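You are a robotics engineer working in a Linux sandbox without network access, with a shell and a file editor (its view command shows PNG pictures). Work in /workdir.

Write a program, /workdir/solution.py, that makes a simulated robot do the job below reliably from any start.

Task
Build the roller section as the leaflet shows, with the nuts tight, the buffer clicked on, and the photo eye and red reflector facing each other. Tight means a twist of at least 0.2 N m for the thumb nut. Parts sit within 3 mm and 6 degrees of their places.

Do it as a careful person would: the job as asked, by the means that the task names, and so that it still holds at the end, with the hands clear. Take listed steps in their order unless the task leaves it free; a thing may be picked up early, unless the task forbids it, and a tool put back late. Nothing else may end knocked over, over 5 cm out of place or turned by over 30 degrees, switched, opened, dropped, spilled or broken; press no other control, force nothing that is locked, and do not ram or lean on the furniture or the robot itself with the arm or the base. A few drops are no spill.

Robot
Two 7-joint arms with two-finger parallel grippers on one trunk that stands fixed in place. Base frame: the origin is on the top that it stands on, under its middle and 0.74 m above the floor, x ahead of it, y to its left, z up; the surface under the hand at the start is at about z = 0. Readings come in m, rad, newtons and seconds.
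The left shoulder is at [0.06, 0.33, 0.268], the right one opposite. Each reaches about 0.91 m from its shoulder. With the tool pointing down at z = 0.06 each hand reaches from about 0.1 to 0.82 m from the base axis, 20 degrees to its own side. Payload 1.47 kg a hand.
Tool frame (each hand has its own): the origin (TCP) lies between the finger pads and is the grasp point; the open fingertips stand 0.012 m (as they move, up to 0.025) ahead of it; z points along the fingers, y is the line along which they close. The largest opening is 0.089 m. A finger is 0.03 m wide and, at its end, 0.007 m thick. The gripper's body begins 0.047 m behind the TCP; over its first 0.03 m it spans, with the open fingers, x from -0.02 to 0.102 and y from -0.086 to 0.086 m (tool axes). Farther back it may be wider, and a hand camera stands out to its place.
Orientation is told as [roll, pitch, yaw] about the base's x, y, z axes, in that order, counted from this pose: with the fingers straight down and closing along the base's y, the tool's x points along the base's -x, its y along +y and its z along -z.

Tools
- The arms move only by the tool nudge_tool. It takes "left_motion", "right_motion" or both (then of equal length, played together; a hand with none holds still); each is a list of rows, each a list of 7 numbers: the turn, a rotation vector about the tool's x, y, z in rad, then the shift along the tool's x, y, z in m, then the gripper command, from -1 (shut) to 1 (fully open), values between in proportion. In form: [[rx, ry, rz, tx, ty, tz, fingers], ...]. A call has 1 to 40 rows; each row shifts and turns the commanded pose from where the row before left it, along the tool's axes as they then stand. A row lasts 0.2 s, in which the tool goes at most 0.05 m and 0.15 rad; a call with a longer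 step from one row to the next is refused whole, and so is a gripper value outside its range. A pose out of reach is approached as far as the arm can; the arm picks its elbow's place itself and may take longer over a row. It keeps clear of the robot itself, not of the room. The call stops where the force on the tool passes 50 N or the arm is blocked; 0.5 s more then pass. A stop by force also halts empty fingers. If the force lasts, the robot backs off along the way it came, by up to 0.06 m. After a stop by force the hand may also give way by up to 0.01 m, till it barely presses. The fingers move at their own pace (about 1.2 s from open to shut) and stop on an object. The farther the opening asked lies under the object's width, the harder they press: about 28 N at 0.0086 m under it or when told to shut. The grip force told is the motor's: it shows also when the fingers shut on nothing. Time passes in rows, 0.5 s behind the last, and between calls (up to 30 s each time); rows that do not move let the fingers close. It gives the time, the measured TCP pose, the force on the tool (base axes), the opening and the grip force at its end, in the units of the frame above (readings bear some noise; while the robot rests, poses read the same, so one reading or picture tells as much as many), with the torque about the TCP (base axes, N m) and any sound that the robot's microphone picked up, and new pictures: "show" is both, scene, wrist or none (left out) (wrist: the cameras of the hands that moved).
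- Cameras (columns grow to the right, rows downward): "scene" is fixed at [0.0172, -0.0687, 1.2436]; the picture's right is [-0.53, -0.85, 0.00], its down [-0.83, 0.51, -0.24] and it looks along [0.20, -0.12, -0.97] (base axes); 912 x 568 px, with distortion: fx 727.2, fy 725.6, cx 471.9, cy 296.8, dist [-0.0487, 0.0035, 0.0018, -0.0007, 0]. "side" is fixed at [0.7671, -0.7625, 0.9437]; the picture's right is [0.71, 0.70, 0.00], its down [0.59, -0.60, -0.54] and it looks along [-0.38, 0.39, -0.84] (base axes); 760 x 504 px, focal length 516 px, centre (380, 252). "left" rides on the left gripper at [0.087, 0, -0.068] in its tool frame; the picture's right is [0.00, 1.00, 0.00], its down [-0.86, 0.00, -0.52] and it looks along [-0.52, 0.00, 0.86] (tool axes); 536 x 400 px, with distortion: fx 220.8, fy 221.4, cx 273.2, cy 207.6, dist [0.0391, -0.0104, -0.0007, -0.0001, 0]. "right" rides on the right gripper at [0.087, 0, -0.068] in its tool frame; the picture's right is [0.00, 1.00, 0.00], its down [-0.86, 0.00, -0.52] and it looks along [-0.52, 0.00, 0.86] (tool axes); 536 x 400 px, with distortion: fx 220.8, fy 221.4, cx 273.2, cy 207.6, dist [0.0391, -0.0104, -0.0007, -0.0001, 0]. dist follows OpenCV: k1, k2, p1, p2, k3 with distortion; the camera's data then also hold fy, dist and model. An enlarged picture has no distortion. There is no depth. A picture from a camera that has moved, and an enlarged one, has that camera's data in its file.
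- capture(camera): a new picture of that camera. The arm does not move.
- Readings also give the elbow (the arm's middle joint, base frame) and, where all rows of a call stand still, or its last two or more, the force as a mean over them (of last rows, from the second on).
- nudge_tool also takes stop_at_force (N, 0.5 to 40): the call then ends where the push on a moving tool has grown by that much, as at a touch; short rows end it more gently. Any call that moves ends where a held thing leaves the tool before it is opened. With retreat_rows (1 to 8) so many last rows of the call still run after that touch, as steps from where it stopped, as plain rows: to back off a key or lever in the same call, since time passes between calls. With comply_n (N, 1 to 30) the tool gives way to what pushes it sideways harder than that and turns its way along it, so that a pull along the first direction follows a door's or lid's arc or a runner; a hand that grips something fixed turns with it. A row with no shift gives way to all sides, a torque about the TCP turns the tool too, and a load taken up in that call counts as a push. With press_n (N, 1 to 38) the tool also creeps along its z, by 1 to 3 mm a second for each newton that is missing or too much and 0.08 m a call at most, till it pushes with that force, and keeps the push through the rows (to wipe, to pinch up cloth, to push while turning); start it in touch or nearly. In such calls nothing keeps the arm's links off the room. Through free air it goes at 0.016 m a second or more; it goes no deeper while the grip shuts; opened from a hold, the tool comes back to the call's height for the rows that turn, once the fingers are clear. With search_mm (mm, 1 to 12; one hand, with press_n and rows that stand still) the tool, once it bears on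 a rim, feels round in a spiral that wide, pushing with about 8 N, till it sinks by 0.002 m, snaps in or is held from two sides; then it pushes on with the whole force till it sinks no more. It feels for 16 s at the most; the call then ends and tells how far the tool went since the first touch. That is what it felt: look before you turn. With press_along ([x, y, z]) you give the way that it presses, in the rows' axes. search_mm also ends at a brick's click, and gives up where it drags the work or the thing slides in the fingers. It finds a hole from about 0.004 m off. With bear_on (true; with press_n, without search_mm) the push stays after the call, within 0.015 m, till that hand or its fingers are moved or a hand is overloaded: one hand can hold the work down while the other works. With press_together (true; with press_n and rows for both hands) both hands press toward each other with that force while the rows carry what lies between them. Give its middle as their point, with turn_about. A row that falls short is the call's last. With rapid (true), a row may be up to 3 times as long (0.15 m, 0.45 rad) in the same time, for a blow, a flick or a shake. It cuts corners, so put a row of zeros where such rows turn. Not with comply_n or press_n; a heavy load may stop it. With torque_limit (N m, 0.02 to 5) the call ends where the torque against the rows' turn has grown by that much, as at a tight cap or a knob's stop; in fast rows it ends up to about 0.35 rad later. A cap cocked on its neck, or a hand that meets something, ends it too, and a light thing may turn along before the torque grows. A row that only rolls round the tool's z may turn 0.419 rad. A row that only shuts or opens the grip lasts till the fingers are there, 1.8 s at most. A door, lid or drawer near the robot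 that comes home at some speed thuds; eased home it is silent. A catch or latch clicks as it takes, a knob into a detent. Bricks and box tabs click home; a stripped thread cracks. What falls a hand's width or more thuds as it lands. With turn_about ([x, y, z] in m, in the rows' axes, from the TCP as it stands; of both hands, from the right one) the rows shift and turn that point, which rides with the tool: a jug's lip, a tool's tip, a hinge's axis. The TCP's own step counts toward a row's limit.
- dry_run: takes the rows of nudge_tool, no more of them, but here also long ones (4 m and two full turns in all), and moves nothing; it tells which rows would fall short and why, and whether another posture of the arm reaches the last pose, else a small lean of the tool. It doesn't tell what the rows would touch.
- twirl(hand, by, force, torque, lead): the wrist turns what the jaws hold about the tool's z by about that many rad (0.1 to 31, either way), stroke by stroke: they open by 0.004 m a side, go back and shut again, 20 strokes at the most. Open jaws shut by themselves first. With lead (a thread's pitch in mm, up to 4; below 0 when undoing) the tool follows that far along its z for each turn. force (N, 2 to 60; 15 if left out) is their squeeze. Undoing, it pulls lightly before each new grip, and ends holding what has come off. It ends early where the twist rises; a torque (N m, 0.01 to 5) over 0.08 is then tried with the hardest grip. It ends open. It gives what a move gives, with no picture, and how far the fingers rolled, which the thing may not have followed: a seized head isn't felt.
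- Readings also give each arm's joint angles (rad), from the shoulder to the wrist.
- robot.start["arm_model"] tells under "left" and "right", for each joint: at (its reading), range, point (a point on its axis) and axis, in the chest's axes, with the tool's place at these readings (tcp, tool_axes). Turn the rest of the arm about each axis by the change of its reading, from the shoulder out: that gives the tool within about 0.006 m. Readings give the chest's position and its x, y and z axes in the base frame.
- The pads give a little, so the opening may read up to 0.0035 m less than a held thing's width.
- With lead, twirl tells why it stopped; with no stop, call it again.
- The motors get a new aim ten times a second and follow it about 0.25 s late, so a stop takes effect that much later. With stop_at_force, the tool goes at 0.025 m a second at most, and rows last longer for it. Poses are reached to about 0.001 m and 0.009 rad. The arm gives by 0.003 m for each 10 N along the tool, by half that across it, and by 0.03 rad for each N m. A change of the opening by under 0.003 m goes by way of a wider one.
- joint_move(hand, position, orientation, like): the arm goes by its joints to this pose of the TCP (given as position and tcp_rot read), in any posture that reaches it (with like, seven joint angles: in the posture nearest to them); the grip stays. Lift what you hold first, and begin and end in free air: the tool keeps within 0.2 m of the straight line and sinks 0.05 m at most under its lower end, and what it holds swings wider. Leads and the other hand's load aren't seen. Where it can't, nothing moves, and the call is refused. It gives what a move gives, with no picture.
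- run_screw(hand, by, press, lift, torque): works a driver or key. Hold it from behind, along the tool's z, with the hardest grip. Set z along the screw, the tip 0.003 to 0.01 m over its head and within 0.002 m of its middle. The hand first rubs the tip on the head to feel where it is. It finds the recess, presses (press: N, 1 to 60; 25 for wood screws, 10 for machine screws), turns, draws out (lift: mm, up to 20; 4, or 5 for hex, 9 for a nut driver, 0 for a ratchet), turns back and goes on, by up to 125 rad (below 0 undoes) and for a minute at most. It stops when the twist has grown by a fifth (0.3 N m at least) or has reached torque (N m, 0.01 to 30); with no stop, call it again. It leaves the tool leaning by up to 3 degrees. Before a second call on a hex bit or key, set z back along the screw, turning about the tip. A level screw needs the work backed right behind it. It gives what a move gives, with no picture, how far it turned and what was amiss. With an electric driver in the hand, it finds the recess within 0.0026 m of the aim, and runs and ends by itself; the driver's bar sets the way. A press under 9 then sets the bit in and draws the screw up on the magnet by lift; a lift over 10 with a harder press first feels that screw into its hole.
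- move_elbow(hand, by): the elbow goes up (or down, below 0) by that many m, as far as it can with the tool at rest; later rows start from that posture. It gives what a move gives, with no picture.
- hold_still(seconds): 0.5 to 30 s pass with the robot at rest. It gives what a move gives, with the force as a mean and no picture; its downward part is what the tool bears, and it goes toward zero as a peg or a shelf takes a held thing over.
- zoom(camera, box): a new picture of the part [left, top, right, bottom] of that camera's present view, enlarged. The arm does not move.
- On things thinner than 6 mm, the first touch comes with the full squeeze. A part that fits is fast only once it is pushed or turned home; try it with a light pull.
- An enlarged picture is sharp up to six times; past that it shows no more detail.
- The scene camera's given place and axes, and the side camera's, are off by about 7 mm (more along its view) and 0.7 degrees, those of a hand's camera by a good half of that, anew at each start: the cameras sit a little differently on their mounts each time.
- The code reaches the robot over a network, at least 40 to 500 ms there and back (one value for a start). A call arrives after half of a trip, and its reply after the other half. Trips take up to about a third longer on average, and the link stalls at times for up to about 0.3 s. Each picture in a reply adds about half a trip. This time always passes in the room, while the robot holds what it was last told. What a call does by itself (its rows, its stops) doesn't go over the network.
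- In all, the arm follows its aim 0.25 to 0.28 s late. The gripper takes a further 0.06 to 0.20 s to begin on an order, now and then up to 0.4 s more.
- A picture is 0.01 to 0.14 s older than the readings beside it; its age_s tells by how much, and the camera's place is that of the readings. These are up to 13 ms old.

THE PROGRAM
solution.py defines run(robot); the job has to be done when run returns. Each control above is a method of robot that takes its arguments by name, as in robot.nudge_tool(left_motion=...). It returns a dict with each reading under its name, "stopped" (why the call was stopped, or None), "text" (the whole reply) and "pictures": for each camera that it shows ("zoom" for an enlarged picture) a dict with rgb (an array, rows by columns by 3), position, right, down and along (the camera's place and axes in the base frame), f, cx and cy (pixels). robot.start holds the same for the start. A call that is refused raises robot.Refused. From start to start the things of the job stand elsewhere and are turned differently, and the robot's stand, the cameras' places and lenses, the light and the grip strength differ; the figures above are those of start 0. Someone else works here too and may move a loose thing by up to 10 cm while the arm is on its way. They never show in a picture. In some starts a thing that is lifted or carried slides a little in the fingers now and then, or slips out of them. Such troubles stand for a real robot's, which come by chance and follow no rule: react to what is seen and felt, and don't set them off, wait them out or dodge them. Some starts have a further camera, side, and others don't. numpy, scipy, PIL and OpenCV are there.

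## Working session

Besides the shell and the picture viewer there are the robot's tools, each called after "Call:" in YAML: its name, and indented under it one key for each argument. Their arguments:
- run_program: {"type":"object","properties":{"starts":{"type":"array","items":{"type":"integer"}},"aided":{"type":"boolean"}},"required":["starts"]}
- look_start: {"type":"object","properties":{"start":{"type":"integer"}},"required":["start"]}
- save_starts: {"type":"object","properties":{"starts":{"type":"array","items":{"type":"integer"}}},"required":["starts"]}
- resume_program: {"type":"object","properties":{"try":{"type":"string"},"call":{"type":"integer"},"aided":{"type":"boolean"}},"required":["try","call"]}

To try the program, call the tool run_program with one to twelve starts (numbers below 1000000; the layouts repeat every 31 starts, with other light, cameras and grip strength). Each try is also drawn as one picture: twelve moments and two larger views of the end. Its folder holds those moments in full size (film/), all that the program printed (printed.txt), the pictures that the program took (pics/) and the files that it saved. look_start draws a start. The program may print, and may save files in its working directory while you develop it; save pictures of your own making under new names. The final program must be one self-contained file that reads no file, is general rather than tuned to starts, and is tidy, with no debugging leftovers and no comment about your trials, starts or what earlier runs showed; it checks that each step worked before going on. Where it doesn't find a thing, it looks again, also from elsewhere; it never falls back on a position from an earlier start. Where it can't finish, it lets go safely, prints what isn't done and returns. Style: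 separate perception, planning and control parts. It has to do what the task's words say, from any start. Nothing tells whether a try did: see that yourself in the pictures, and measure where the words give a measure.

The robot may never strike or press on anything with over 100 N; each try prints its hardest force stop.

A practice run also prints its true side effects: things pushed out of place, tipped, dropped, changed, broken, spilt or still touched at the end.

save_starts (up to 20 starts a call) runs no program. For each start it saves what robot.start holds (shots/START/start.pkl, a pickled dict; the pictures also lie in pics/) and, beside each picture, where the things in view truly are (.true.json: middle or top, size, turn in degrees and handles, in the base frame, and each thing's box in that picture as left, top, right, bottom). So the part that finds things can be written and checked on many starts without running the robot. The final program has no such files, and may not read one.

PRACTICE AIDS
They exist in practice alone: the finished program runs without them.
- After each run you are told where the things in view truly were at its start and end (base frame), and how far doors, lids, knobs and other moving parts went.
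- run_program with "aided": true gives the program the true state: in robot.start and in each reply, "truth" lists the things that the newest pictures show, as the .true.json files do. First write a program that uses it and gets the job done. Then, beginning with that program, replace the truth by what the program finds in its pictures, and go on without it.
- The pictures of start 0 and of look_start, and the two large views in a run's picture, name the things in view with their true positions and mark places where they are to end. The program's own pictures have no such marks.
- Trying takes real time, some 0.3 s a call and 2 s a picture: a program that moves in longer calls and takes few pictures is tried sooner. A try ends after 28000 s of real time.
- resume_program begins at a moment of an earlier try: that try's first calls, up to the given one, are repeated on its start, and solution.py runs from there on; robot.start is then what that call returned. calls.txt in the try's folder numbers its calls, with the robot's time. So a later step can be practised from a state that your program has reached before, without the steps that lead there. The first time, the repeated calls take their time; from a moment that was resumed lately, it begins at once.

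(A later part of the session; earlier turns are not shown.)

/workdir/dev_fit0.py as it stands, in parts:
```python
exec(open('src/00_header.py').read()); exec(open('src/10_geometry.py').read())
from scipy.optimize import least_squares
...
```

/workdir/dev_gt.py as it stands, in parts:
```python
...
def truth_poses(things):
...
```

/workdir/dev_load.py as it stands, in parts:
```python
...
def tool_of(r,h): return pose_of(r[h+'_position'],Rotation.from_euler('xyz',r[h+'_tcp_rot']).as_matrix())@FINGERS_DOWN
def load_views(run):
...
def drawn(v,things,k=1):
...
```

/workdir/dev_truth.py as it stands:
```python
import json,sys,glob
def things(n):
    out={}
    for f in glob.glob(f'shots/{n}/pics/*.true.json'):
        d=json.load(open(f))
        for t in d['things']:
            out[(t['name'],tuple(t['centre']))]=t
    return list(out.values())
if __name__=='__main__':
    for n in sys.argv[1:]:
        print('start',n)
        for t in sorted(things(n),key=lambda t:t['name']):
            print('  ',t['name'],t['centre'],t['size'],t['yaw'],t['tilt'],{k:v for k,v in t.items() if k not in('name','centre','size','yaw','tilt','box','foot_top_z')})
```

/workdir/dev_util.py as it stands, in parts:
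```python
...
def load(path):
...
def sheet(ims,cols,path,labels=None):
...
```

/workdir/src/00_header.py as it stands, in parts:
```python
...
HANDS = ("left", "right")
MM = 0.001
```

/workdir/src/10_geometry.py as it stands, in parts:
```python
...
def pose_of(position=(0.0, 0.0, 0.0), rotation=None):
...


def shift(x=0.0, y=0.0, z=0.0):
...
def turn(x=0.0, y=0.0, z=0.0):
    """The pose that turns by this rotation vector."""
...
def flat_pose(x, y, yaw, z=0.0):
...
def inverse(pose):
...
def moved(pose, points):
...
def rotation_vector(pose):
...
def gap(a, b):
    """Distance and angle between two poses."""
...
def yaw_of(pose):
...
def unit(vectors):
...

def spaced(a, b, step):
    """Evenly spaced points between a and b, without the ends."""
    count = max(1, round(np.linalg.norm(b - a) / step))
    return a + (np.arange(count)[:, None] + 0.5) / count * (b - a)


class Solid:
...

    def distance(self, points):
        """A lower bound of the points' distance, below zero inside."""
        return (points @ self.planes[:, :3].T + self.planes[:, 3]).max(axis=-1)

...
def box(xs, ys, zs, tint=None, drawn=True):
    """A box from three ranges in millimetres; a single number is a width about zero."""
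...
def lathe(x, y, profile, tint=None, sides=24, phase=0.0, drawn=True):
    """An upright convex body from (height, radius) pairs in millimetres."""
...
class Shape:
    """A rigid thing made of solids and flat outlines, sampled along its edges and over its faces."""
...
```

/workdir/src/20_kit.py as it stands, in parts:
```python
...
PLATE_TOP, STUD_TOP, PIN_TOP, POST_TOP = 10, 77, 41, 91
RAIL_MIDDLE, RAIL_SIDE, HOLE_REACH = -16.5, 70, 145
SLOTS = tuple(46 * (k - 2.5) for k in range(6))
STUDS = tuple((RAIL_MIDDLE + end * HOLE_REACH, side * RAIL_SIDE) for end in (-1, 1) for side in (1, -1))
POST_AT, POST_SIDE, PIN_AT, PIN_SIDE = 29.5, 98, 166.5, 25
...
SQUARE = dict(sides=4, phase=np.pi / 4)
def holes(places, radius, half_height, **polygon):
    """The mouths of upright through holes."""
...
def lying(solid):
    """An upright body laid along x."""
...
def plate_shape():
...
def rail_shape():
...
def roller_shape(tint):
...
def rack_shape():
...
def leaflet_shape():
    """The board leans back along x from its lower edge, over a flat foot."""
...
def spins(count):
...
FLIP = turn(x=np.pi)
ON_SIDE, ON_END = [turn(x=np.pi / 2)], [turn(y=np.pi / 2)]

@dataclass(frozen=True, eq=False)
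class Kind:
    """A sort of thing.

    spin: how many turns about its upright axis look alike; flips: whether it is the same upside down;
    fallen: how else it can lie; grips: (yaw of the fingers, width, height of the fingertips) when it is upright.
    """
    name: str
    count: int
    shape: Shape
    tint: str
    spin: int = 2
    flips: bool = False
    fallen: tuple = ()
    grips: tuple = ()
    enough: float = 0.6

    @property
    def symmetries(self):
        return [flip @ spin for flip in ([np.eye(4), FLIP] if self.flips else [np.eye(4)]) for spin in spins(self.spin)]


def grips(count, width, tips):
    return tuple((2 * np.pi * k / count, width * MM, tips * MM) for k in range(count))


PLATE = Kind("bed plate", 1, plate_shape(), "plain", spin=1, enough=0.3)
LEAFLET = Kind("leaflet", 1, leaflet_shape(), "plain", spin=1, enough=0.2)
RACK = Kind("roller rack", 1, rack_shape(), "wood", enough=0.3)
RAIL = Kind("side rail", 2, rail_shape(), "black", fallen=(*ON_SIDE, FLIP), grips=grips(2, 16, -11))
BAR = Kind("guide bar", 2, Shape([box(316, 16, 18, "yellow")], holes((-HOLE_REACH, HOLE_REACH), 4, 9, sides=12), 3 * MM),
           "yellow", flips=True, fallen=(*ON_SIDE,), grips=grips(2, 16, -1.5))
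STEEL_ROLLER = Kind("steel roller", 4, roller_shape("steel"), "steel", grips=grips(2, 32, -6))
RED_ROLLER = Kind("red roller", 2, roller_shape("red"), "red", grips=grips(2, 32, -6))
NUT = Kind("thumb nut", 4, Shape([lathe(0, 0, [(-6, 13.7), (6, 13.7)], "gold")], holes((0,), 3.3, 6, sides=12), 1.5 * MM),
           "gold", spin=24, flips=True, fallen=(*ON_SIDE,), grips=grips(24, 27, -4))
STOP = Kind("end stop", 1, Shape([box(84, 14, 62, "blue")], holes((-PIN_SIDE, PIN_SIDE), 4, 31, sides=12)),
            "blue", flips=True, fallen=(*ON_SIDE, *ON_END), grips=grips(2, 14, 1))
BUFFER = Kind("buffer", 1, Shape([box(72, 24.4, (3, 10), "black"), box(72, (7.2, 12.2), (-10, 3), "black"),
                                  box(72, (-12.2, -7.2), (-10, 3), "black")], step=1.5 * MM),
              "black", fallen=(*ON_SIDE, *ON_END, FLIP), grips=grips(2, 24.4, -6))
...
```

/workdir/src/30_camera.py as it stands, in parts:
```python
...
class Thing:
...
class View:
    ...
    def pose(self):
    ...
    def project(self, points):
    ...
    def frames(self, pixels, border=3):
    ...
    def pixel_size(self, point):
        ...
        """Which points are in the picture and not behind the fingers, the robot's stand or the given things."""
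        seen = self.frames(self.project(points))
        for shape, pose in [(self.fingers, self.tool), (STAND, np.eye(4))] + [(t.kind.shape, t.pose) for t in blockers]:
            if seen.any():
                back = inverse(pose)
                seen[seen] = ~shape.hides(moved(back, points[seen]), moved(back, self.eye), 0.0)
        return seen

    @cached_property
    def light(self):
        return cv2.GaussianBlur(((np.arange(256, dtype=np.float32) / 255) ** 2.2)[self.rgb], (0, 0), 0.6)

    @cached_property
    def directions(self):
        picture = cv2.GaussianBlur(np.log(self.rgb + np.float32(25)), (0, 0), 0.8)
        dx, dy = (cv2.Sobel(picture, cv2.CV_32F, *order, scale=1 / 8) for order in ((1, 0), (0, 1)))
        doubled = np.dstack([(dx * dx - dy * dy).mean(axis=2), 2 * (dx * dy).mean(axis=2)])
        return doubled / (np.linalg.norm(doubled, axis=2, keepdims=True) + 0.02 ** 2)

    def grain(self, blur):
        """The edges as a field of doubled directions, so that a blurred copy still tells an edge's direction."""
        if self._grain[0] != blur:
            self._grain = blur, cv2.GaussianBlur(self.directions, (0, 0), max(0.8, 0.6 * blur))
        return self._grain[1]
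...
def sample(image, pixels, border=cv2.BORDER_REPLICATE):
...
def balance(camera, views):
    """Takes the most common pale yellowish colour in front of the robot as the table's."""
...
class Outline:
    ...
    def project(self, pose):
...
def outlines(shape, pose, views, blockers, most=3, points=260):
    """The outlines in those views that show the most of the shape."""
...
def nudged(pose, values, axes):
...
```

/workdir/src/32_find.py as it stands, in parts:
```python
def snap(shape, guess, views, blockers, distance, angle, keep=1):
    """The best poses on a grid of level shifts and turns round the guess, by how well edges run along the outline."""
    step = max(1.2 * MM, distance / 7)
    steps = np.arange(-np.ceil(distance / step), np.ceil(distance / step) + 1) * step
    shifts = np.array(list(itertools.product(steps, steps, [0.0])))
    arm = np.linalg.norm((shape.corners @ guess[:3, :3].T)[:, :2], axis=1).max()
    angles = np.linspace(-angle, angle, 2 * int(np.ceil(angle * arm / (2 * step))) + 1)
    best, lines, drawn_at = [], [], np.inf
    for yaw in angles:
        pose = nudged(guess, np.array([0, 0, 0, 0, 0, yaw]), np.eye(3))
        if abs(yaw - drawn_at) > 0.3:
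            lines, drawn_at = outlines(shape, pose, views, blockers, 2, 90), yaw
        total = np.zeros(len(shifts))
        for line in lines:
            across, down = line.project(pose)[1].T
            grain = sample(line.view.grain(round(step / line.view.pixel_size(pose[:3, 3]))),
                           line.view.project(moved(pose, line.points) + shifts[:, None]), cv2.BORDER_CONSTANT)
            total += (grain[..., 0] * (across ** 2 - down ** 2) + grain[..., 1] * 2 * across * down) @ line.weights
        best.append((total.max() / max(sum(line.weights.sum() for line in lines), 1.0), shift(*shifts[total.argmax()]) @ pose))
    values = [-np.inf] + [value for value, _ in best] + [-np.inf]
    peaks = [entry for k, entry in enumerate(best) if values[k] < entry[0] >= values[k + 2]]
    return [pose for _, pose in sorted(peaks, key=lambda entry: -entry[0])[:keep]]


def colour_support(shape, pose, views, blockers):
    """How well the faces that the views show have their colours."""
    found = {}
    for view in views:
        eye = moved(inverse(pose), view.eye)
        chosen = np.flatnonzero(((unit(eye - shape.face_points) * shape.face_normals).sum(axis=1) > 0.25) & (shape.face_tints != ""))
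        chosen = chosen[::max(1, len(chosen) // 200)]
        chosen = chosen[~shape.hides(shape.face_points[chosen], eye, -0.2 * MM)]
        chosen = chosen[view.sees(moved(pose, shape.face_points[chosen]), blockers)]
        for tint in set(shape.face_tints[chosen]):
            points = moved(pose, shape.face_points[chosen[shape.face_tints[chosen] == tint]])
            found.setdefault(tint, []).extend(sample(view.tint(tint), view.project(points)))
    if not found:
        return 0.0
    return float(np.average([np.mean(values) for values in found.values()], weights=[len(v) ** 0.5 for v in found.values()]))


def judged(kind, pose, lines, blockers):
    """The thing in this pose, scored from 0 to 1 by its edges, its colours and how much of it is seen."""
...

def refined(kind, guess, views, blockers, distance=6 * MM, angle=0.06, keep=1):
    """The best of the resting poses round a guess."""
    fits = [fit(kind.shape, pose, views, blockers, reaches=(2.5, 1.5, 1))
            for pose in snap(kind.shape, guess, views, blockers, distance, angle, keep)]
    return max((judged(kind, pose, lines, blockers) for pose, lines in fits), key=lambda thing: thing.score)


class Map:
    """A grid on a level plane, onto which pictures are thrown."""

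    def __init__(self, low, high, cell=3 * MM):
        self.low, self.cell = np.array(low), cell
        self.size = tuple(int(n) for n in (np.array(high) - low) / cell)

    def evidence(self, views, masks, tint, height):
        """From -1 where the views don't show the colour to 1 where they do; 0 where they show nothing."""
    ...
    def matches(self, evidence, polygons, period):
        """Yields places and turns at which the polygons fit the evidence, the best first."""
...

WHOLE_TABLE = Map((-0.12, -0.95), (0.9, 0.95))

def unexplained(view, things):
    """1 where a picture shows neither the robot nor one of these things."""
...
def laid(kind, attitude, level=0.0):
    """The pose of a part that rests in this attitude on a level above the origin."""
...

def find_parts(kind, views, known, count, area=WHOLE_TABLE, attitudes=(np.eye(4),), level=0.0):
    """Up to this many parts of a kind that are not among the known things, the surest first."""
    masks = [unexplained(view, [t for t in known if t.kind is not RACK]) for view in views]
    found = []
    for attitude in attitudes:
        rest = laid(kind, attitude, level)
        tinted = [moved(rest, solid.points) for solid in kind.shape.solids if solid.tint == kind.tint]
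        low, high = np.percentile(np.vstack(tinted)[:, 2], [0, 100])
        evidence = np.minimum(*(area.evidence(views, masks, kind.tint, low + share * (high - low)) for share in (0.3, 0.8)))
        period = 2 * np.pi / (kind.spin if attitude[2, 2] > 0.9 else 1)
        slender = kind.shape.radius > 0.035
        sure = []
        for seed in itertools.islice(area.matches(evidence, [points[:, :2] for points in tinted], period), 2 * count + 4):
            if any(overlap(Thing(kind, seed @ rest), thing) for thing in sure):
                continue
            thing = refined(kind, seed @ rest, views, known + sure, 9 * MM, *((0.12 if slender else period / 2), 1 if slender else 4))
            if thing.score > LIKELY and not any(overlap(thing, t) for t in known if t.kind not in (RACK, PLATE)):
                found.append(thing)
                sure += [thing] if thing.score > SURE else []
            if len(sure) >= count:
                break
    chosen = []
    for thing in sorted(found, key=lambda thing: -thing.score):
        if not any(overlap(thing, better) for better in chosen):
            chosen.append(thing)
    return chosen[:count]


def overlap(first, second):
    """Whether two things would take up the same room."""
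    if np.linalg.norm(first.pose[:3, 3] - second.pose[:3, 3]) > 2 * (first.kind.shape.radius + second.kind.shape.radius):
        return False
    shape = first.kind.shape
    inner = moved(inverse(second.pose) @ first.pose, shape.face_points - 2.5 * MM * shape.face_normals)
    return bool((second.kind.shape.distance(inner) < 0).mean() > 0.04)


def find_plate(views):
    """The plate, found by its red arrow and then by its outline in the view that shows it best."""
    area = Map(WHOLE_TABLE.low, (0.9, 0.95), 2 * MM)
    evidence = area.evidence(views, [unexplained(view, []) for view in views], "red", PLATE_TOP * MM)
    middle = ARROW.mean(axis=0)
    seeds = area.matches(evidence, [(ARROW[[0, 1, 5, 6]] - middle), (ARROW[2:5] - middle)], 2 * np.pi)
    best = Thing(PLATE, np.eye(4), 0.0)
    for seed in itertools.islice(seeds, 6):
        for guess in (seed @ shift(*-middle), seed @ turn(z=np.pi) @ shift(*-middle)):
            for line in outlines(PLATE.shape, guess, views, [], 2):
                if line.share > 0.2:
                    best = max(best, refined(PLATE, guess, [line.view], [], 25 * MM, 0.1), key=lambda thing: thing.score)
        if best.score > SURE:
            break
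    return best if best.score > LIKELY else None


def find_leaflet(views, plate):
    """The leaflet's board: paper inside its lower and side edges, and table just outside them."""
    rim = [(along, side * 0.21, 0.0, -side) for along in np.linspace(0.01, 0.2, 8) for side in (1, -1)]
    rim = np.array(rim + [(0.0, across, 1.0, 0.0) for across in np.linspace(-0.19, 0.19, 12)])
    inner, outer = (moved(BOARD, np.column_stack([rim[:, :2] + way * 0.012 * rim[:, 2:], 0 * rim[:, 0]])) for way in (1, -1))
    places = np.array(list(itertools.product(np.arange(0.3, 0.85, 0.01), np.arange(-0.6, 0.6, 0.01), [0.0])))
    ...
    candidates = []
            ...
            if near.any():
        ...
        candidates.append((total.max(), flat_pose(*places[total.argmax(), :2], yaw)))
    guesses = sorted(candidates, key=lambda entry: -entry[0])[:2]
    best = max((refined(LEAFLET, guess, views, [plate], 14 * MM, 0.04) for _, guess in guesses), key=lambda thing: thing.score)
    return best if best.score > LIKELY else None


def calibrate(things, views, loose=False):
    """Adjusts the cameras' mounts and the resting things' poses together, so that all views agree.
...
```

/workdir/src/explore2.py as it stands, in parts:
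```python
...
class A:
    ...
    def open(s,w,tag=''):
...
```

```bash
cd /workdir && cat > /tmp/g.py <<'E'
exec(open('dev_load.py').read())
def profile(views,side):
    ys=side*np.arange(0.40,0.95,0.004)
    points=np.array([[(x,y,0.0) for x in np.arange(-0.05,0.75,0.01)] for y in ys])
    total,count=np.zeros(points.shape[:2]),np.zeros(points.shape[:2])
    for view in views:
        pixels=view.project(points); seen=view.frames(pixels)
        if seen.any():
            down,across=np.moveaxis(unit(view.project(points+(MM,0,0))-pixels)*(1,-1),-1,0)
            grain=sample(view.grain(3),pixels)
            total+=seen*(grain[...,0]*(across**2-down**2)+grain[...,1]*2*across*down); count+=seen
    return ys,(total/np.maximum(count,1)).sum(axis=1)/np.maximum((count>0).sum(axis=1),40)
for s in map(int,sys.argv[1:]):
    cams,V=load_views(f'013_start{s}'); t0=time.time(); G=truth_poses(dev_truth.things(s))
    for h in HANDS: balance(cams[h],[v for v in V if v.hand==h])
    p=find_plate(V); calibrate([p],V,True)
    for side in (1,-1):
        ys,f=profile(V,side)
        print(s,p.pose[:2,3],' '.join('%.3f:%.2f'%(ys[i],f[i]) for i in range(1,len(f)-1) if f[i]>0.15 and f[i]>=f[i-1] and f[i]>f[i+1]))
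E
./py /tmp/g.py 0 1 2 3 4 6 7 12
```

```text
0 [ 0.43 -0.23] 0.448:0.74 0.464:0.50 0.540:0.34 0.552:0.68 0.840:0.40
0 [ 0.43 -0.23] -0.416:0.23 -0.444:0.18 -0.500:0.18 -0.516:0.20 -0.532:0.17 -0.556:0.24 -0.568:0.23 -0.668:0.16 -0.692:0.26 -0.852:0.52
1 [ 0.43 -0.01] 0.648:0.81 0.660:0.32 0.720:0.24 0.736:0.38 0.752:0.67
1 [ 0.43 -0.01] -0.424:0.28 -0.440:0.26 -0.652:0.61 -0.660:0.39 -0.716:0.26 -0.732:0.38
2 [0.42 0.2 ] 0.848:0.72 0.876:0.37 0.892:0.26 0.944:0.24
2 [0.42 0.2 ] -0.448:0.56 -0.460:0.28 -0.468:0.26 -0.640:0.19 -0.648:0.20
3 [0.45 0.08] 0.468:0.16 0.500:0.16 0.748:0.84 0.764:0.26 0.780:0.36 0.836:0.45 0.848:0.78
3 [0.45 0.08] -0.548:0.64 -0.688:0.28
4 [0.45 0.02] 0.648:0.74 0.660:0.32 0.720:0.24 0.736:0.37 0.752:0.70
4 [0.45 0.02] -0.440:0.17 -0.448:0.16 -0.652:0.65 -0.660:0.40 -0.720:0.21 -0.732:0.37
6 [0.45 0.11] 0.752:0.86 0.764:0.26 0.776:0.43 0.836:0.44 0.852:0.80
6 [0.45 0.11] -0.552:0.69 -0.676:0.17 -0.688:0.28
7 [0.43 0.12] 0.752:0.83 0.764:0.20 0.780:0.45 0.836:0.42 0.852:0.77
7 [0.43 0.12] -0.552:0.63 -0.608:0.15 -0.688:0.28
12 [ 0.43 -0.23] 0.448:0.76 0.464:0.42 0.540:0.30 0.552:0.69 0.840:0.39
12 [ 0.43 -0.23] -0.412:0.24 -0.432:0.17 -0.448:0.29 -0.472:0.22 -0.616:0.35 -0.636:0.38 -0.848:0.59
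```

```bash
cd /workdir && cat > /tmp/g.py <<'E'
exec(open('dev_load.py').read())
for n in range(0,31,3):
    s=pickle.load(open(f'shots/{n}/start.pkl','rb'))
    for h in HANDS:
        p=s['pictures'][h]; C=pose_of(p['position'],np.column_stack([p['right'],p['down'],p['along']]))
        e=inverse(CAMERA_MOUNT)@inverse(tool_of(s,h))@C
        print(n,h[0],e[:3,3]*1000,rotation_vector(e)*1000,p['f'],p['cx'],p['cy'],p['rgb'].shape)
E
./py /tmp/g.py; grep -h "search\|twirl\|dry" runs/01[0-2]*/printed.txt | cut -c1-520 | awk 'NR%5==1' | head -9; tail -12 runs/012*/printed.txt | cut -c1-300
```

```text
0 l [-1.5   0.89  0.07] [ 0.01 -0.1  -0.41] 220.8 273.2 207.6 (400, 536, 3)
0 r [0.9  0.92 0.79] [ 0.15 -0.25 -0.08] 220.8 273.2 207.6 (400, 536, 3)
3 l [0.4  1.34 0.69] [ 0.43 -0.29 -0.56] 220.8 273.2 207.6 (400, 536, 3)
3 r [ 0.7  -0.14  0.03] [ 0.15 -0.41 -0.82] 220.8 273.2 207.6 (400, 536, 3)
6 l [ 1.    0.07 -0.31] [-0.16  0.94  0.73] 220.8 273.2 207.6 (400, 536, 3)
6 r [-1.2  -0.46  0.19] [0.01 1.02 0.99] 220.8 273.2 207.6 (400, 536, 3)
9 l [0.5  0.94 0.57] [-0.6   0.6   2.06] 220.8 273.2 207.6 (400, 536, 3)
9 r [ 0.2  -0.48 -0.17] [-1.02  0.72  2.47] 220.8 273.2 207.6 (400, 536, 3)
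12 l [-0.8   1.37  0.24] [ 0.29  0.58 -0.97] 220.8 273.2 207.6 (400, 536, 3)
12 r [1.2  0.34 0.21] [ 0.29  0.3  -0.89] 220.8 273.2 207.6 (400, 536, 3)
15 l [ 0.1  -0.5  -0.53] [1.45 0.39 0.37] 220.8 273.2 207.6 (400, 536, 3)
15 r [-0.9   0.5   0.53] [1.68 0.41 0.49] 220.8 273.2 207.6 (400, 536, 3)
18 l [-0.2   1.41  0.38] [ 0.73 -0.03 -0.29] 220.8 273.2 207.6 (400, 536, 3)
18 r [1.2  0.39 0.12] [ 0.79 -0.26 -0.06] 220.8 273.2 207.6 (400, 536, 3)
21 l [-1.1   0.04 -0.45] [ 0.87 -0.83  1.81] 220.8 273.2 207.6 (400, 536, 3)
21 r [0.33 1.2  0.72] [-0.02 -0.78  0.36] 220.8 273.2 207.6 (400, 536, 3)
24 l [0.6  1.66 0.8 ] [1.57 1.88 0.2 ] 220.8 273.2 207.6 (400, 536, 3)
24 r [ 0.7  -0.86  0.07] [0.43 1.61 0.61] 220.8 273.2 207.6 (400, 536, 3)
27 l [-0.7   0.07 -0.31] [ 1.09  1.4  -0.74] 220.8 273.2 207.6 (400, 536, 3)
27 r [0.1  1.15 0.81] [ 0.43  1.39 -0.37] 220.8 273.2 207.6 (400, 536, 3)
30 l [1.1  1.39 0.6 ] [ 0.43 -0.26  1.5 ] 220.8 273.2 207.6 (400, 536, 3)
30 r [ 0.6  -0.7  -0.19] [0.65 0.2  1.4 ] 220.8 273.2 207.6 (400, 536, 3)
   search t 47.9 [-0.8  0.4 42. ] yaw 5 F [ 0. -1.  1.] T [ 0.03 -0.14 -0.05] the right tool went since the first touch: [-0.0004, 0.0012, -0.0633]|stopped in row 2 (right hand): it sank and bears again, or is held from two side
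   search t 163.5 [ 0.2 -0.2 41.4] yaw 2 F [-0.  0. -0.] T [-0.03 -0.13 -0.03] the right tool went since the first touch: [-0.0003, -0.0029, -0.0643]|stopped in row 2 (right hand): it sank and bears again, or is held from two sid
   search t 63.5 [-15.4 -70.1  78.4] yaw -0.006 F [-0. -1. -0.] T [-0.01  0.14  0.02] op 0.016 the right tool went since the first touch: [-0.0006, -0.0019, -0.0281]|stopped in row 2 (right hand): it sank and bears again, or is held from two sides; the commanded pose is now the measured one
   twirl t 334.9 [125.5 -54.2  92. ] yaw -1.461 F [ 1. -1.  0.] T [ 0.02 -0.02 -0.03] op 0.0127 fingers rolled: 6.004|strokes: 4
   press t 516.6 [171.1   2.   98.7] yaw 1.571 F [ 0. -3. 20.] T [ 0.2  -0.25 -0.05] op 0.0248 
   press t 517.8 [171.5   2.2  98.3] yaw 1.572 F [ 1. -1. 22.] T [ 0.28 -0.26 -0.03] op 0.0252 
   press t 519.1 [172.2   2.3  97.4] yaw 1.572 F [ 2.  0. 22.] T [ 0.38 -0.3  -0.04] op 0.0252 
   press t 520.4 [172.6   2.6  96.3] yaw 1.573 F [ 3.  1. 25.] T [ 0.04 -0.31  0.03] op 0.0252 
   pull t 522.9 [168.9   2.3  96.8] yaw 1.575 F [ 1.  1. 12.] T [ 0.22 -0.17 -0.03] op 0.0252 
   back t 524.3 [170.    2.6  96.4] yaw 1.573 F [ 1. -0.  2.] T [-0.02 -0.06  0.05] op 0.0252 stopped in row 3 (left hand): touch
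short (0.0046647615158762505, 0.0076762562761246945)
 exact 0 [ 0.4  0.9 -1.7] [-5.  2. -2.]
short (0.004992995093128012, 0.005988231031367483)
 exact 0 [-0.   0.1  1.5] [ 2. -2. -3.]
   sleeve down t 545.4 [ 28.5 -98.2 142.7] yaw 1.568 F [1. 0. 0.] T [-0.02  0.03 -0.01] op 0.0198 stopped in row 2 (right hand): touch
   search t 557.3 [  31.6 -102.8   62.5] yaw 1.568 F [ 0.  1. -0.] T [-0.01  0.    0.01] op 0.0198 the right tool went since the first touch: [-0.0044, -0.0038, -0.0802]
```

```bash
cd /workdir && ./py - <<'E'
import re
def sub(path,a,b,n=1):
    s=open(path).read(); assert a in s,(path,a); open(path,'w').write(s.replace(a,b) if n==0 else s.replace(a,b,n))
# geometry
sub('src/10_geometry.py','''    def distance(self, points):
        return np.min([solid''','''    @cached_property
    def skin(self):
        """Points spread over the whole surface."""
        points = np.vstack([self.corners, self.edge_points, self.face_points])
        return points[np.unique(np.round(points / (3 * MM)), axis=0, return_index=True)[1]]

    def distance(self, points):
        return np.min([solid''')
sub('src/10_geometry.py','''def spaced(a, b, step):''','''def between(a, b, share):
    """The pose that lies this share of the straight way from a to b."""
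    return pose_of(a[:3, 3] + share * (b[:3, 3] - a[:3, 3]), (a @ turn(*share * rotation_vector(inverse(a) @ b)))[:3, :3])


def spaced(a, b, step):''')
# kit
s=open('src/20_kit.py').read()
i=s.index('@dataclass(frozen=True, eq=False)\nclass Kind')
s=s[:i]+'''@dataclass(frozen=True, eq=False)
class Kind:
    """A sort of thing.

    spin: how many turns about its upright axis look alike; flips: whether it is the same upside down;
    fallen: how else it can lie; depth: how far the fingertips reach past its middle; offsets: where along it
    it may be gripped; enough: the share of its outline that has to be in view to know it.
    """
    name: str
    count: int
    shape: Shape
    tint: str
    spin: int = 2
    flips: bool = False
    fallen: tuple = ()
    depth: float = 0.0
    offsets: tuple = (0.0,)
    enough: float = 0.6


PLATE = Kind("bed plate", 1, plate_shape(), "plain", spin=1, enough=0.3)
LEAFLET = Kind("leaflet", 1, leaflet_shape(), "plain", spin=1, enough=0.2)
RACK = Kind("roller rack", 1, rack_shape(), "wood", enough=0.3)
LONG_OFFSETS, ROLLER_OFFSETS = (0.0, 0.023, -0.023, 0.046, -0.046), (0.0, 0.014, -0.014, 0.028, -0.028)
RAIL = Kind("side rail", 2, rail_shape(), "black", fallen=(*ON_SIDE, FLIP), depth=11 * MM, offsets=LONG_OFFSETS)
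BAR = Kind("guide bar", 2, Shape([box(316, 16, 18, "yellow")], holes((-HOLE_REACH, HOLE_REACH), 4, 9, sides=12), 3 * MM),
           "yellow", flips=True, fallen=(*ON_SIDE,), depth=1 * MM, offsets=LONG_OFFSETS)
STEEL_ROLLER = Kind("steel roller", 4, roller_shape("steel"), "steel", depth=6 * MM, offsets=ROLLER_OFFSETS)
RED_ROLLER = Kind("red roller", 2, roller_shape("red"), "red", depth=6 * MM, offsets=ROLLER_OFFSETS)
NUT = Kind("thumb nut", 4, Shape([lathe(0, 0, [(-6, 13.7), (6, 13.7)], "gold")], holes((0,), 3.3, 6, sides=12), 1.5 * MM),
           "gold", spin=12, flips=True, fallen=(*ON_SIDE,), depth=2.5 * MM)
STOP = Kind("end stop", 1, Shape([box(84, 14, 62, "blue")], holes((-PIN_SIDE, PIN_SIDE), 4, 31, sides=12)),
            "blue", flips=True, fallen=(*ON_SIDE, *ON_END), offsets=(0.0, 0.015, -0.015))
BUFFER = Kind("buffer", 1, Shape([box(72, 24.4, (3, 10), "black"), box(72, (7.2, 12.2), (-10, 3), "black"),
                                  box(72, (-12.2, -7.2), (-10, 3), "black")], step=1.5 * MM),
              "black", fallen=(*ON_SIDE, *ON_END, FLIP), depth=6 * MM, offsets=(0.0, 0.012, -0.012))
SLEEVE = Kind("post sleeve", 2, Shape([box(19.6, 19.6, 56, "grey")], holes((0,), 6.5, 28, **SQUARE), 1.5 * MM),
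              "grey", spin=4, flips=True, fallen=(*ON_SIDE,))
EYE = Kind("photo eye", 1, Shape([box((-9.6, 16.2), 21.8, 22, "orange"), lying(lathe(0, 0, [(16.2, 8), (24.4, 8)], "black"))],
                                 holes((0,), 6.5, 11, **SQUARE), 1.5 * MM),
           "orange", spin=1, flips=True, fallen=(*ON_SIDE, *ON_END, turn(y=-np.pi / 2)), depth=7 * MM)
REFLECTOR = Kind("reflector", 1, Shape([box((-9.6, 16), 29.8, 22, "white"), box((16, 18.4), 26, 18, "red")],
                                       holes((0,), 6.5, 11, **SQUARE), 1.5 * MM),
                 "white", spin=1, flips=True, fallen=(*ON_SIDE, *ON_END, turn(y=-np.pi / 2)), depth=7 * MM)
ROLLERS = (RED_ROLLER, STEEL_ROLLER)
PARTS = (RAIL, BAR, *ROLLERS, STOP, BUFFER, EYE, REFLECTOR, SLEEVE, NUT)
RACK_LEVEL = 6 * MM


@dataclass(frozen=True, eq=False)
class Step:
    """A part's place on the plate, and how far above that place it first meets what it goes onto."""
    name: str
    kind: Kind
    place: np.ndarray
    entry: float


def leaflet_steps():
    """The leaflet's steps in their order. The plate's x runs along its arrow, which lies on its side of negative y."""
    def steps(kind, entry, *places):
        return [Step(kind.name + (f" {number}" if len(places) > 1 else ""), kind,
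                     flat_pose(x * MM, y * MM, np.radians(yaw), z * MM), entry * MM)
                for number, (x, y, z, yaw) in enumerate(places, 1)]

    rollers = [Step(f"{kind.name} in slot {number}", kind, flat_pose((RAIL_MIDDLE + slot) * MM, 0, np.pi / 2, 38 * MM), 24 * MM)
               for number, (slot, kind) in enumerate(zip(SLOTS, [STEEL_ROLLER] * 3 + [RED_ROLLER, STEEL_ROLLER, RED_ROLLER]), 1)]
    return (*steps(RAIL, STUD_TOP - PLATE_TOP, (RAIL_MIDDLE, RAIL_SIDE, 28, 0), (RAIL_MIDDLE, -RAIL_SIDE, 28, 0)), *rollers,
            *steps(BAR, STUD_TOP - 46, (RAIL_MIDDLE, RAIL_SIDE, 55, 0), (RAIL_MIDDLE, -RAIL_SIDE, 55, 0)),
            *steps(NUT, STUD_TOP - 64, *((x, y, 70, 0) for x, y in STUDS)),
            *steps(STOP, PIN_TOP - PLATE_TOP, (PIN_AT, 0, 41, 90)), *steps(BUFFER, 13, (PIN_AT, 0, 69, 90)),
            *steps(SLEEVE, POST_TOP - PLATE_TOP, (POST_AT, POST_SIDE, 38, 0), (POST_AT, -POST_SIDE, 38, 0)),
            *steps(EYE, POST_TOP - 66, (POST_AT, -POST_SIDE, 77, 90)), *steps(REFLECTOR, POST_TOP - 66, (POST_AT, POST_SIDE, 77, -90)))


STEPS = leaflet_steps()
'''
open('src/20_kit.py','w').write(s)

s=open('src/32_find.py').read()
# snap in any plane
a=s.index('def snap('); b=s.index('def colour_support')
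s=s[:a]+'''def snap(shape, guess, views, blockers, distance, angle, keep=1, axes=np.eye(3)):
    """The poses in which edges best run along the outline, from a grid of shifts along the first two of the axes
    and turns about the third."""
    step = max(1.2 * MM, distance / 7)
    steps = np.arange(-np.ceil(distance / step), np.ceil(distance / step) + 1) * step
    shifts = np.array(list(itertools.product(steps, steps))) @ axes[:, :2].T
    arm = np.linalg.norm(shape.corners @ guess[:3, :3].T @ axes[:, :2], axis=1).max()
    angles = np.linspace(-angle, angle, 2 * int(np.ceil(angle * arm / (2 * step))) + 1)
    best, lines, drawn_at = [], [], np.inf
    for yaw in angles:
        pose = nudged(guess, np.array([0, 0, 0, 0, 0, yaw]), axes)
        if abs(yaw - drawn_at) > 0.3:
            lines, drawn_at = outlines(shape, pose, views, blockers, 2, 90), yaw
        total = np.zeros(len(shifts))
        for line in lines:
            across, down = line.project(pose)[1].T
            grain = sample(line.view.grain(round(step / line.view.pixel_size(pose[:3, 3]))),
                           line.view.project(moved(pose, line.points) + shifts[:, None]), cv2.BORDER_CONSTANT)
            total += (grain[..., 0] * (across ** 2 - down ** 2) + grain[..., 1] * 2 * across * down) @ line.weights
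        best.append((total.max() / max(sum(line.weights.sum() for line in lines), 1.0), shift(*shifts[total.argmax()]) @ pose))
    values = [-np.inf] + [value for value, _ in best] + [-np.inf]
    peaks = [entry for k, entry in enumerate(best) if values[k] < entry[0] >= values[k + 2]]
    return [pose for _, pose in sorted(peaks, key=lambda entry: -entry[0])[:keep]]


'''+s[b:]
a=s.index('def refined('); b=s.index('class Map')
s=s[:a]+'''def surest(things):
    return max(things, key=lambda thing: thing.score)


def refined(kind, guess, views, blockers, distance=6 * MM, angle=0.06, keep=1):
    """The best of the resting poses round a guess."""
    return surest(judged(kind, *fit(kind.shape, pose, views, blockers, reaches=(2.5, 1.5, 1)), blockers)
                  for pose in snap(kind.shape, guess, views, blockers, distance, angle, keep))


'''+s[b:]
s=s.replace('''        self.low, self.cell = np.array(low), cell
        self.size = tuple(int(n) for n in (np.array(high) - low) / cell)
''','''        self.low, self.high, self.cell = np.array(low), np.array(high), cell
        self.size = tuple(int(n) for n in (self.high - self.low) / cell)

    def around(self, point, distance):
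        """The part of the map near a point."""
        point = np.clip(point[:2], self.low, self.high)
        return Map(np.maximum(self.low, point - distance), np.minimum(self.high, point + distance), self.cell)
''')
s=s.replace("WHOLE_TABLE = Map((-0.12, -0.95), (0.9, 0.95))","WITHIN_REACH = Map((-0.1, -0.95), (0.85, 0.95))")
a=s.index('def find_parts('); b=s.index('def overlap')
s=s[:a]+'''def ground_levels(kind, position, known):
    """The levels on which a part might rest at this position."""
    def over(thing):
        local = moved(inverse(thing.pose), position)[:2]
        return bool((local > thing.kind.shape.low[:2]).all() and (local < thing.kind.shape.high[:2]).all())

    if any(over(thing) for thing in known if thing.kind is PLATE):
        return [PLATE_TOP * MM]
    if kind in ROLLERS and all(over(thing) for thing in known if thing.kind is RACK):
        return [RACK_LEVEL, 0.0]
    return [0.0]


def find_parts(kind, views, known, count, area, attitudes=(np.eye(4),)):
    """Up to this many parts of a kind that are not among the known things, the surest first."""
    masks = [unexplained(view, [thing for thing in known if thing.kind is not RACK]) for view in views]
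    rivals = [thing for thing in known if thing.kind not in (RACK, PLATE)] if kind is not RACK else []
    slender = kind.shape.radius > 0.035
    found = []
    for attitude in attitudes:
        rest = laid(kind, attitude)
        tinted = [moved(rest, solid.points) for solid in kind.shape.solids if solid.tint == kind.tint]
        low, high = np.percentile(np.vstack(tinted)[:, 2], [0, 100])
        evidence = np.minimum(*(area.evidence(views, masks, kind.tint, low + share * (high - low)) for share in (0.3, 0.8)))
        period = 2 * np.pi / (kind.spin if attitude[2, 2] > 0.9 else 1)
        sure = []
        for seed in itertools.islice(area.matches(evidence, [points[:, :2] for points in tinted], period), 3 * count + 4):
            if any(overlap(Thing(kind, seed @ rest), thing) for thing in sure):
                continue
            thing = surest(refined(kind, shift(z=level) @ seed @ rest, views, known + sure, 9 * MM,
                                   *((0.12, 1) if slender else (period / 2, 4)))
                           for level in ground_levels(kind, seed[:3, 3], known))
            if kind in (RAIL, RACK) and thing.score > 0.2:
                thing = best_slot(thing, views, known + sure)
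            if thing.score > LIKELY and not any(overlap(thing, rival) for rival in rivals):
                found.append(thing)
                sure += [thing] if thing.score > SURE else []
            if len(sure) >= count:
                break
    chosen = []
    for thing in sorted(found, key=lambda thing: -thing.score):
        if not any(overlap(thing, better) for better in chosen):
            chosen.append(thing)
    return chosen[:count]


def best_slot(thing, views, blockers):
    """A slotted thing looks much the same one slot further on, so its neighbouring poses are tried as well."""
    shifted = [thing.pose @ shift(way * (SLOTS[1] - SLOTS[0]) * MM) for way in (1, -1)]
    best = surest([thing] + [judged(thing.kind, *fit(thing.kind.shape, pose, views, blockers), blockers) for pose in shifted])
    return thing if best is thing else best_slot(best, views, blockers)


'''+s[b:]
s=s.replace("area = Map(WHOLE_TABLE.low, (0.9, 0.95), 2 * MM)","area = Map(WITHIN_REACH.low, WITHIN_REACH.high, 2 * MM)")
s=s.replace("best = max(best, refined(PLATE, guess, [line.view], [], 25 * MM, 0.1), key=lambda thing: thing.score)","best = surest([best, refined(PLATE, guess, [line.view], [], 25 * MM, 0.1)])")
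s=s.replace('''def find_leaflet(views, plate):''','''def find_table(views):
    """The table top: it ends at the first long straight edge on either side of the robot."""
    limits = []
    for side in (-1, 1):
        ys = side * np.arange(0.40, WITHIN_REACH.high[1], 0.004)
        points = np.array([[(x, y, 0.0) for x in np.arange(-0.05, 0.75, 0.01)] for y in ys])
        total, count = np.zeros(points.shape[:2]), np.zeros(points.shape[:2])
        for view in views:
            pixels = view.project(points)
            along, grain = unit(view.project(points + (MM, 0, 0)) - pixels), sample(view.grain(3), pixels)
            agreement = grain[..., 0] * (along[..., 1] ** 2 - along[..., 0] ** 2) - 2 * grain[..., 1] * along.prod(axis=-1)
            total, count = total + view.frames(pixels) * agreement, count + view.frames(pixels)
        support = (total / np.maximum(count, 1)).sum(axis=1) / np.maximum((count > 0).sum(axis=1), 40)
        edges = ys[support > max(0.42, 0.7 * support.max())]
        limits.append(edges[0] if len(edges) else ys[-1])
    return Map((WITHIN_REACH.low[0], limits[0]), (WITHIN_REACH.high[0], limits[1]))


def find_leaflet(views, plate):''')
s=s.replace('''    guesses = sorted(candidates, key=lambda entry: -entry[0])[:2]
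    best = max((refined(LEAFLET, guess, views, [plate], 14 * MM, 0.04) for _, guess in guesses), key=lambda thing: thing.score)
    return best if best.score > LIKELY else None
''','''    strength, guess = max(candidates, key=lambda entry: entry[0])
    best = refined(LEAFLET, guess, views, [plate], 12 * MM, 0.04)
    best.strength = strength
    return best
''')
open('src/32_find.py','w').write(s)
s=open('dev_load.py').read()
s+='''
def symmetries(k): return [f@s for f in ([np.eye(4),FLIP] if k.flips else [np.eye(4)]) for s in spins(k.spin)]
def err(t,G):
    c=[(gap(t.pose@s,g)[0]+0.01*gap(t.pose@s,g)[1],gap(t.pose@s,g)) for k,g in G if k is t.kind for s in symmetries(t.kind)]
    return '' if not c else '%.1f/%.0f'%(min(c)[1][0]*1000,np.degrees(min(c)[1][1]))
'''
open('dev_load.py','w').write(s)
E
cat > /tmp/f.py <<'E'
exec(open('dev_load.py').read())
for s in map(int,sys.argv[1:]):
    cams,V=load_views(f'013_start{s}'); t0=time.time(); G=truth_poses(dev_truth.things(s))
    for h in HANDS: balance(cams[h],[v for v in V if v.hand==h])
    p=find_plate(V); print(s,'plate',round(p.score,2),err(p,G),round(time.time()-t0,1),end=' ')
    calibrate([p],V,True); print(err(p,G),round(time.time()-t0,1),end=' ')
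    tb=find_table(V)
    l=find_leaflet(V,p); print(tb.low,tb.high,'leaflet',l and (round(l.score,2),round(l.strength),l.pose[:2,3],round(yaw_of(l.pose),2),(l.pose-p.pose)[:2,3]),round(time.time()-t0,1))
    T=[p]+([l] if l else []); out=''
    for k in PARTS[:4]+(RACK,)+PARTS[4:]:
        t1=time.time();f=find_parts(k,V,T,k.count,tb); T+=f
        out+=f' | {k.name.split()[-1]}({time.time()-t1:.0f}) '+' '.join('%.2f:%s'%(t.score,err(t,G)) for t in f)+(' MISSING' if len(f)<k.count else '')
    print('  ',out,round(time.time()-t0,1))
    sheet([drawn(v,T) for v in V],3,f'pics/s{s}.png')
E
export OMP_NUM_THREADS=1; (./py /tmp/f.py 0 1 2 3 > /tmp/o1 2>&1 &  ./py /tmp/f.py 4 6 7 12 > /tmp/o2 2>&1; wait); cat /tmp/o1 /tmp/o2; cat py
```

```text
0 plate 0.73 11.5/0 7.2 1.2/0 7.9 [-0.1  -0.85] [0.85 0.45] leaflet (0.73, 55, array([ 0.58, -0.17]), -0.01, array([0.14, 0.06])) 22.2
    | rail(3) 0.83:1.0/0 0.80:0.8/0 | bar(2) 0.83:1.4/0 0.74:1.8/0 | roller(4) 0.71:1.3/0 0.55:3.0/1 | roller(6) 0.66:2.0/0 0.61:6.7/0 0.40:1.2/0 MISSING | rack(10) 0.50: | stop(1) 0.61:4.1/0 | buffer(1) 0.77: | eye(2) 0.72:0.5/1 | reflector(2) 0.76:0.8/0 | sleeve(1) 0.86:1.3/0 0.83:1.3/0 | nut(4) 0.70: 0.56: 0.55: 0.54: 56.7
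1 plate 0.71 2.2/1 8.8 0.9/1 9.9 [-0.1  -0.65] [0.85 0.65] leaflet (0.39, 57, array([ 0.56, -0.01]), 0.01, array([ 0.13, -0.  ])) 21.6
    | rail(3) 0.76:1.5/0 0.73:1.3/0 | bar(2) 0.79:1.3/0 0.73:0.7/0 | roller(2) 0.77:6.1/0 0.64:1.0/0 | roller(5) 0.64:7.2/0 0.63:2.0/0 0.59:1.6/0 0.43:10.3/1 | rack(2) 0.58: | stop(1) 0.76:0.9/1 | buffer(1) 0.77: | eye(2) 0.82:1.2/0 | reflector(2) 0.67:0.8/1 | sleeve(2) 0.83:1.0/1 0.80:1.1/1 | nut(4) 0.74: 0.70: 0.58: 0.51: 47.4
2 plate 0.76 1.4/0 7.1 1.3/0 7.8 [-0.1  -0.45] [0.85 0.85] leaflet (0.85, 55, array([0.58, 0.16]), 0.04, array([ 0.16, -0.04])) 19.6
    | rail(3) 0.71:1.2/0 0.67:1.4/0 | bar(2) 0.70:1.4/0 0.68:1.5/0 | roller(2) 0.76:1.7/0 0.60:0.9/0 | roller(5) 0.63:1.2/0 0.36:8.9/0 MISSING | rack(7) 0.44: | stop(1) 0.87:0.8/1 | buffer(1) 0.70: | eye(2) 0.83:0.2/1 | reflector(2) 0.71:0.9/1 | sleeve(1) 0.86:1.2/1 0.80:0.3/1 | nut(3) 0.70: 0.58: 0.57: 0.50: 47.7
3 plate 0.64 2.3/0 6.1 0.6/1 7.0 [-0.1  -0.55] [0.85 0.75] leaflet (0.7, 43, array([0.59, 0.1 ]), 0.03, array([0.14, 0.02])) 18.6
    | rail(3) 0.77:0.9/0 0.74:0.8/0 | bar(2) 0.83:0.3/0 0.66:0.6/0 | roller(2) 0.66:0.8/0 0.61:0.2/0 | roller(6) 0.70:0.9/0 0.58:0.7/0 0.52:7.7/0 0.50:5.4/0 | rack(2) 0.59: | stop(1) 0.86:0.5/0 | buffer(1) 0.80: | eye(2) 0.82:0.4/0 | reflector(2) 0.58:0.3/1 | sleeve(1) 0.83:0.6/0 0.69:0.6/1 | nut(4) 0.82: 0.80: 0.75: 0.45: 45.2
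4 plate 0.85 1.8/1 7.7 0.7/0 8.8 [-0.1  -0.65] [0.85 0.65] leaflet (0.06, 53, array([0.31, 0.17]), -0.26, array([-0.14,  0.15])) 23.5
    | rail(3) 0.78:0.6/0 0.74:0.8/0 | bar(2) 0.86:1.4/0 0.80:1.2/0 | roller(2) 0.67:1.0/0 MISSING | roller(5) 0.66:0.9/0 0.65:1.6/0 0.47:592.2/89 0.43:334.6/89 | rack(4)  MISSING | stop(1) 0.86:1.1/1 | buffer(1) 0.76: | eye(2) 0.76:0.9/1 | reflector(2) 0.63:0.5/0 | sleeve(2) 0.85:1.1/0 0.83:0.3/1 | nut(4) 0.76: 0.74: 0.55: MISSING 50.6
6 plate 0.85 3.9/1 10.2 1.0/0 11.0 [-0.1  -0.55] [0.85 0.75] leaflet (0.7, 53, array([0.59, 0.1 ]), -0.0, array([ 0.14, -0.02])) 22.6
    | rail(3) 0.71:2.6/0 0.70:1.5/0 | bar(2) 0.79:1.9/0 0.68:1.9/0 | roller(2) 0.58:1.5/0 0.58:1.0/0 | roller(6) 0.58:1.0/0 0.53:1.3/0 MISSING | rack(4)  MISSING | stop(1) 0.85:1.1/0 | buffer(1) 0.79: | eye(1) 0.77:0.8/1 | reflector(2) 0.63:0.9/1 | sleeve(2) 0.77:1.5/1 0.59:1.6/6 | nut(4) 0.59: 0.53: 0.53: 0.52: 50.3
7 plate 0.9 5.1/0 6.9 1.1/0 7.6 [-0.1  -0.55] [0.85 0.75] leaflet (0.17, 55, array([0.56, 0.03]), -0.04, array([ 0.13, -0.09])) 18.3
    | rail(3) 0.75:1.2/0 0.73:1.8/0 | bar(2) 0.88:1.8/0 0.84:2.2/0 | roller(2) 0.78:1.0/1 0.71:1.2/0 | roller(5) 0.65:0.1/0 0.61:7.0/1 0.40:329.1/88 MISSING | rack(7) 0.48: | stop(1) 0.83:1.0/0 | buffer(1) 0.79: | eye(2) 0.71:1.2/1 | reflector(9) 0.53:0.6/1 | sleeve(1) 0.89:0.7/0 0.76:1.4/1 | nut(4) 0.62: 0.56: 0.56: 0.53: 55.1
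12 plate 0.83 6.5/0 6.1 0.4/0 6.8 [-0.1  -0.85] [0.85 0.45] leaflet (0.87, 60, array([ 0.59, -0.2 ]), -0.02, array([0.16, 0.03])) 18.7
    | rail(3) 0.80:1.0/0 0.75:1.6/0 | bar(2) 0.83:0.2/0 0.77:0.7/0 | roller(2) 0.63:1.7/1 0.57:6.1/0 | roller(7) 0.59:1.9/0 0.50:0.6/0 MISSING | rack(6)  MISSING | stop(1) 0.74:0.4/0 | buffer(1) 0.79: | eye(2) 0.71:0.4/1 | reflector(2) 0.70:0.4/1 | sleeve(1) 0.87:0.8/0 0.80:0.5/0 | nut(3) 0.66: 0.56: 0.51: 0.48: 48.1
#!/bin/sh
cd /workdir; OPENBLAS_NUM_THREADS=1 PYTHONPATH=/workdir:$PYTHONPATH exec python3 "$@"
```

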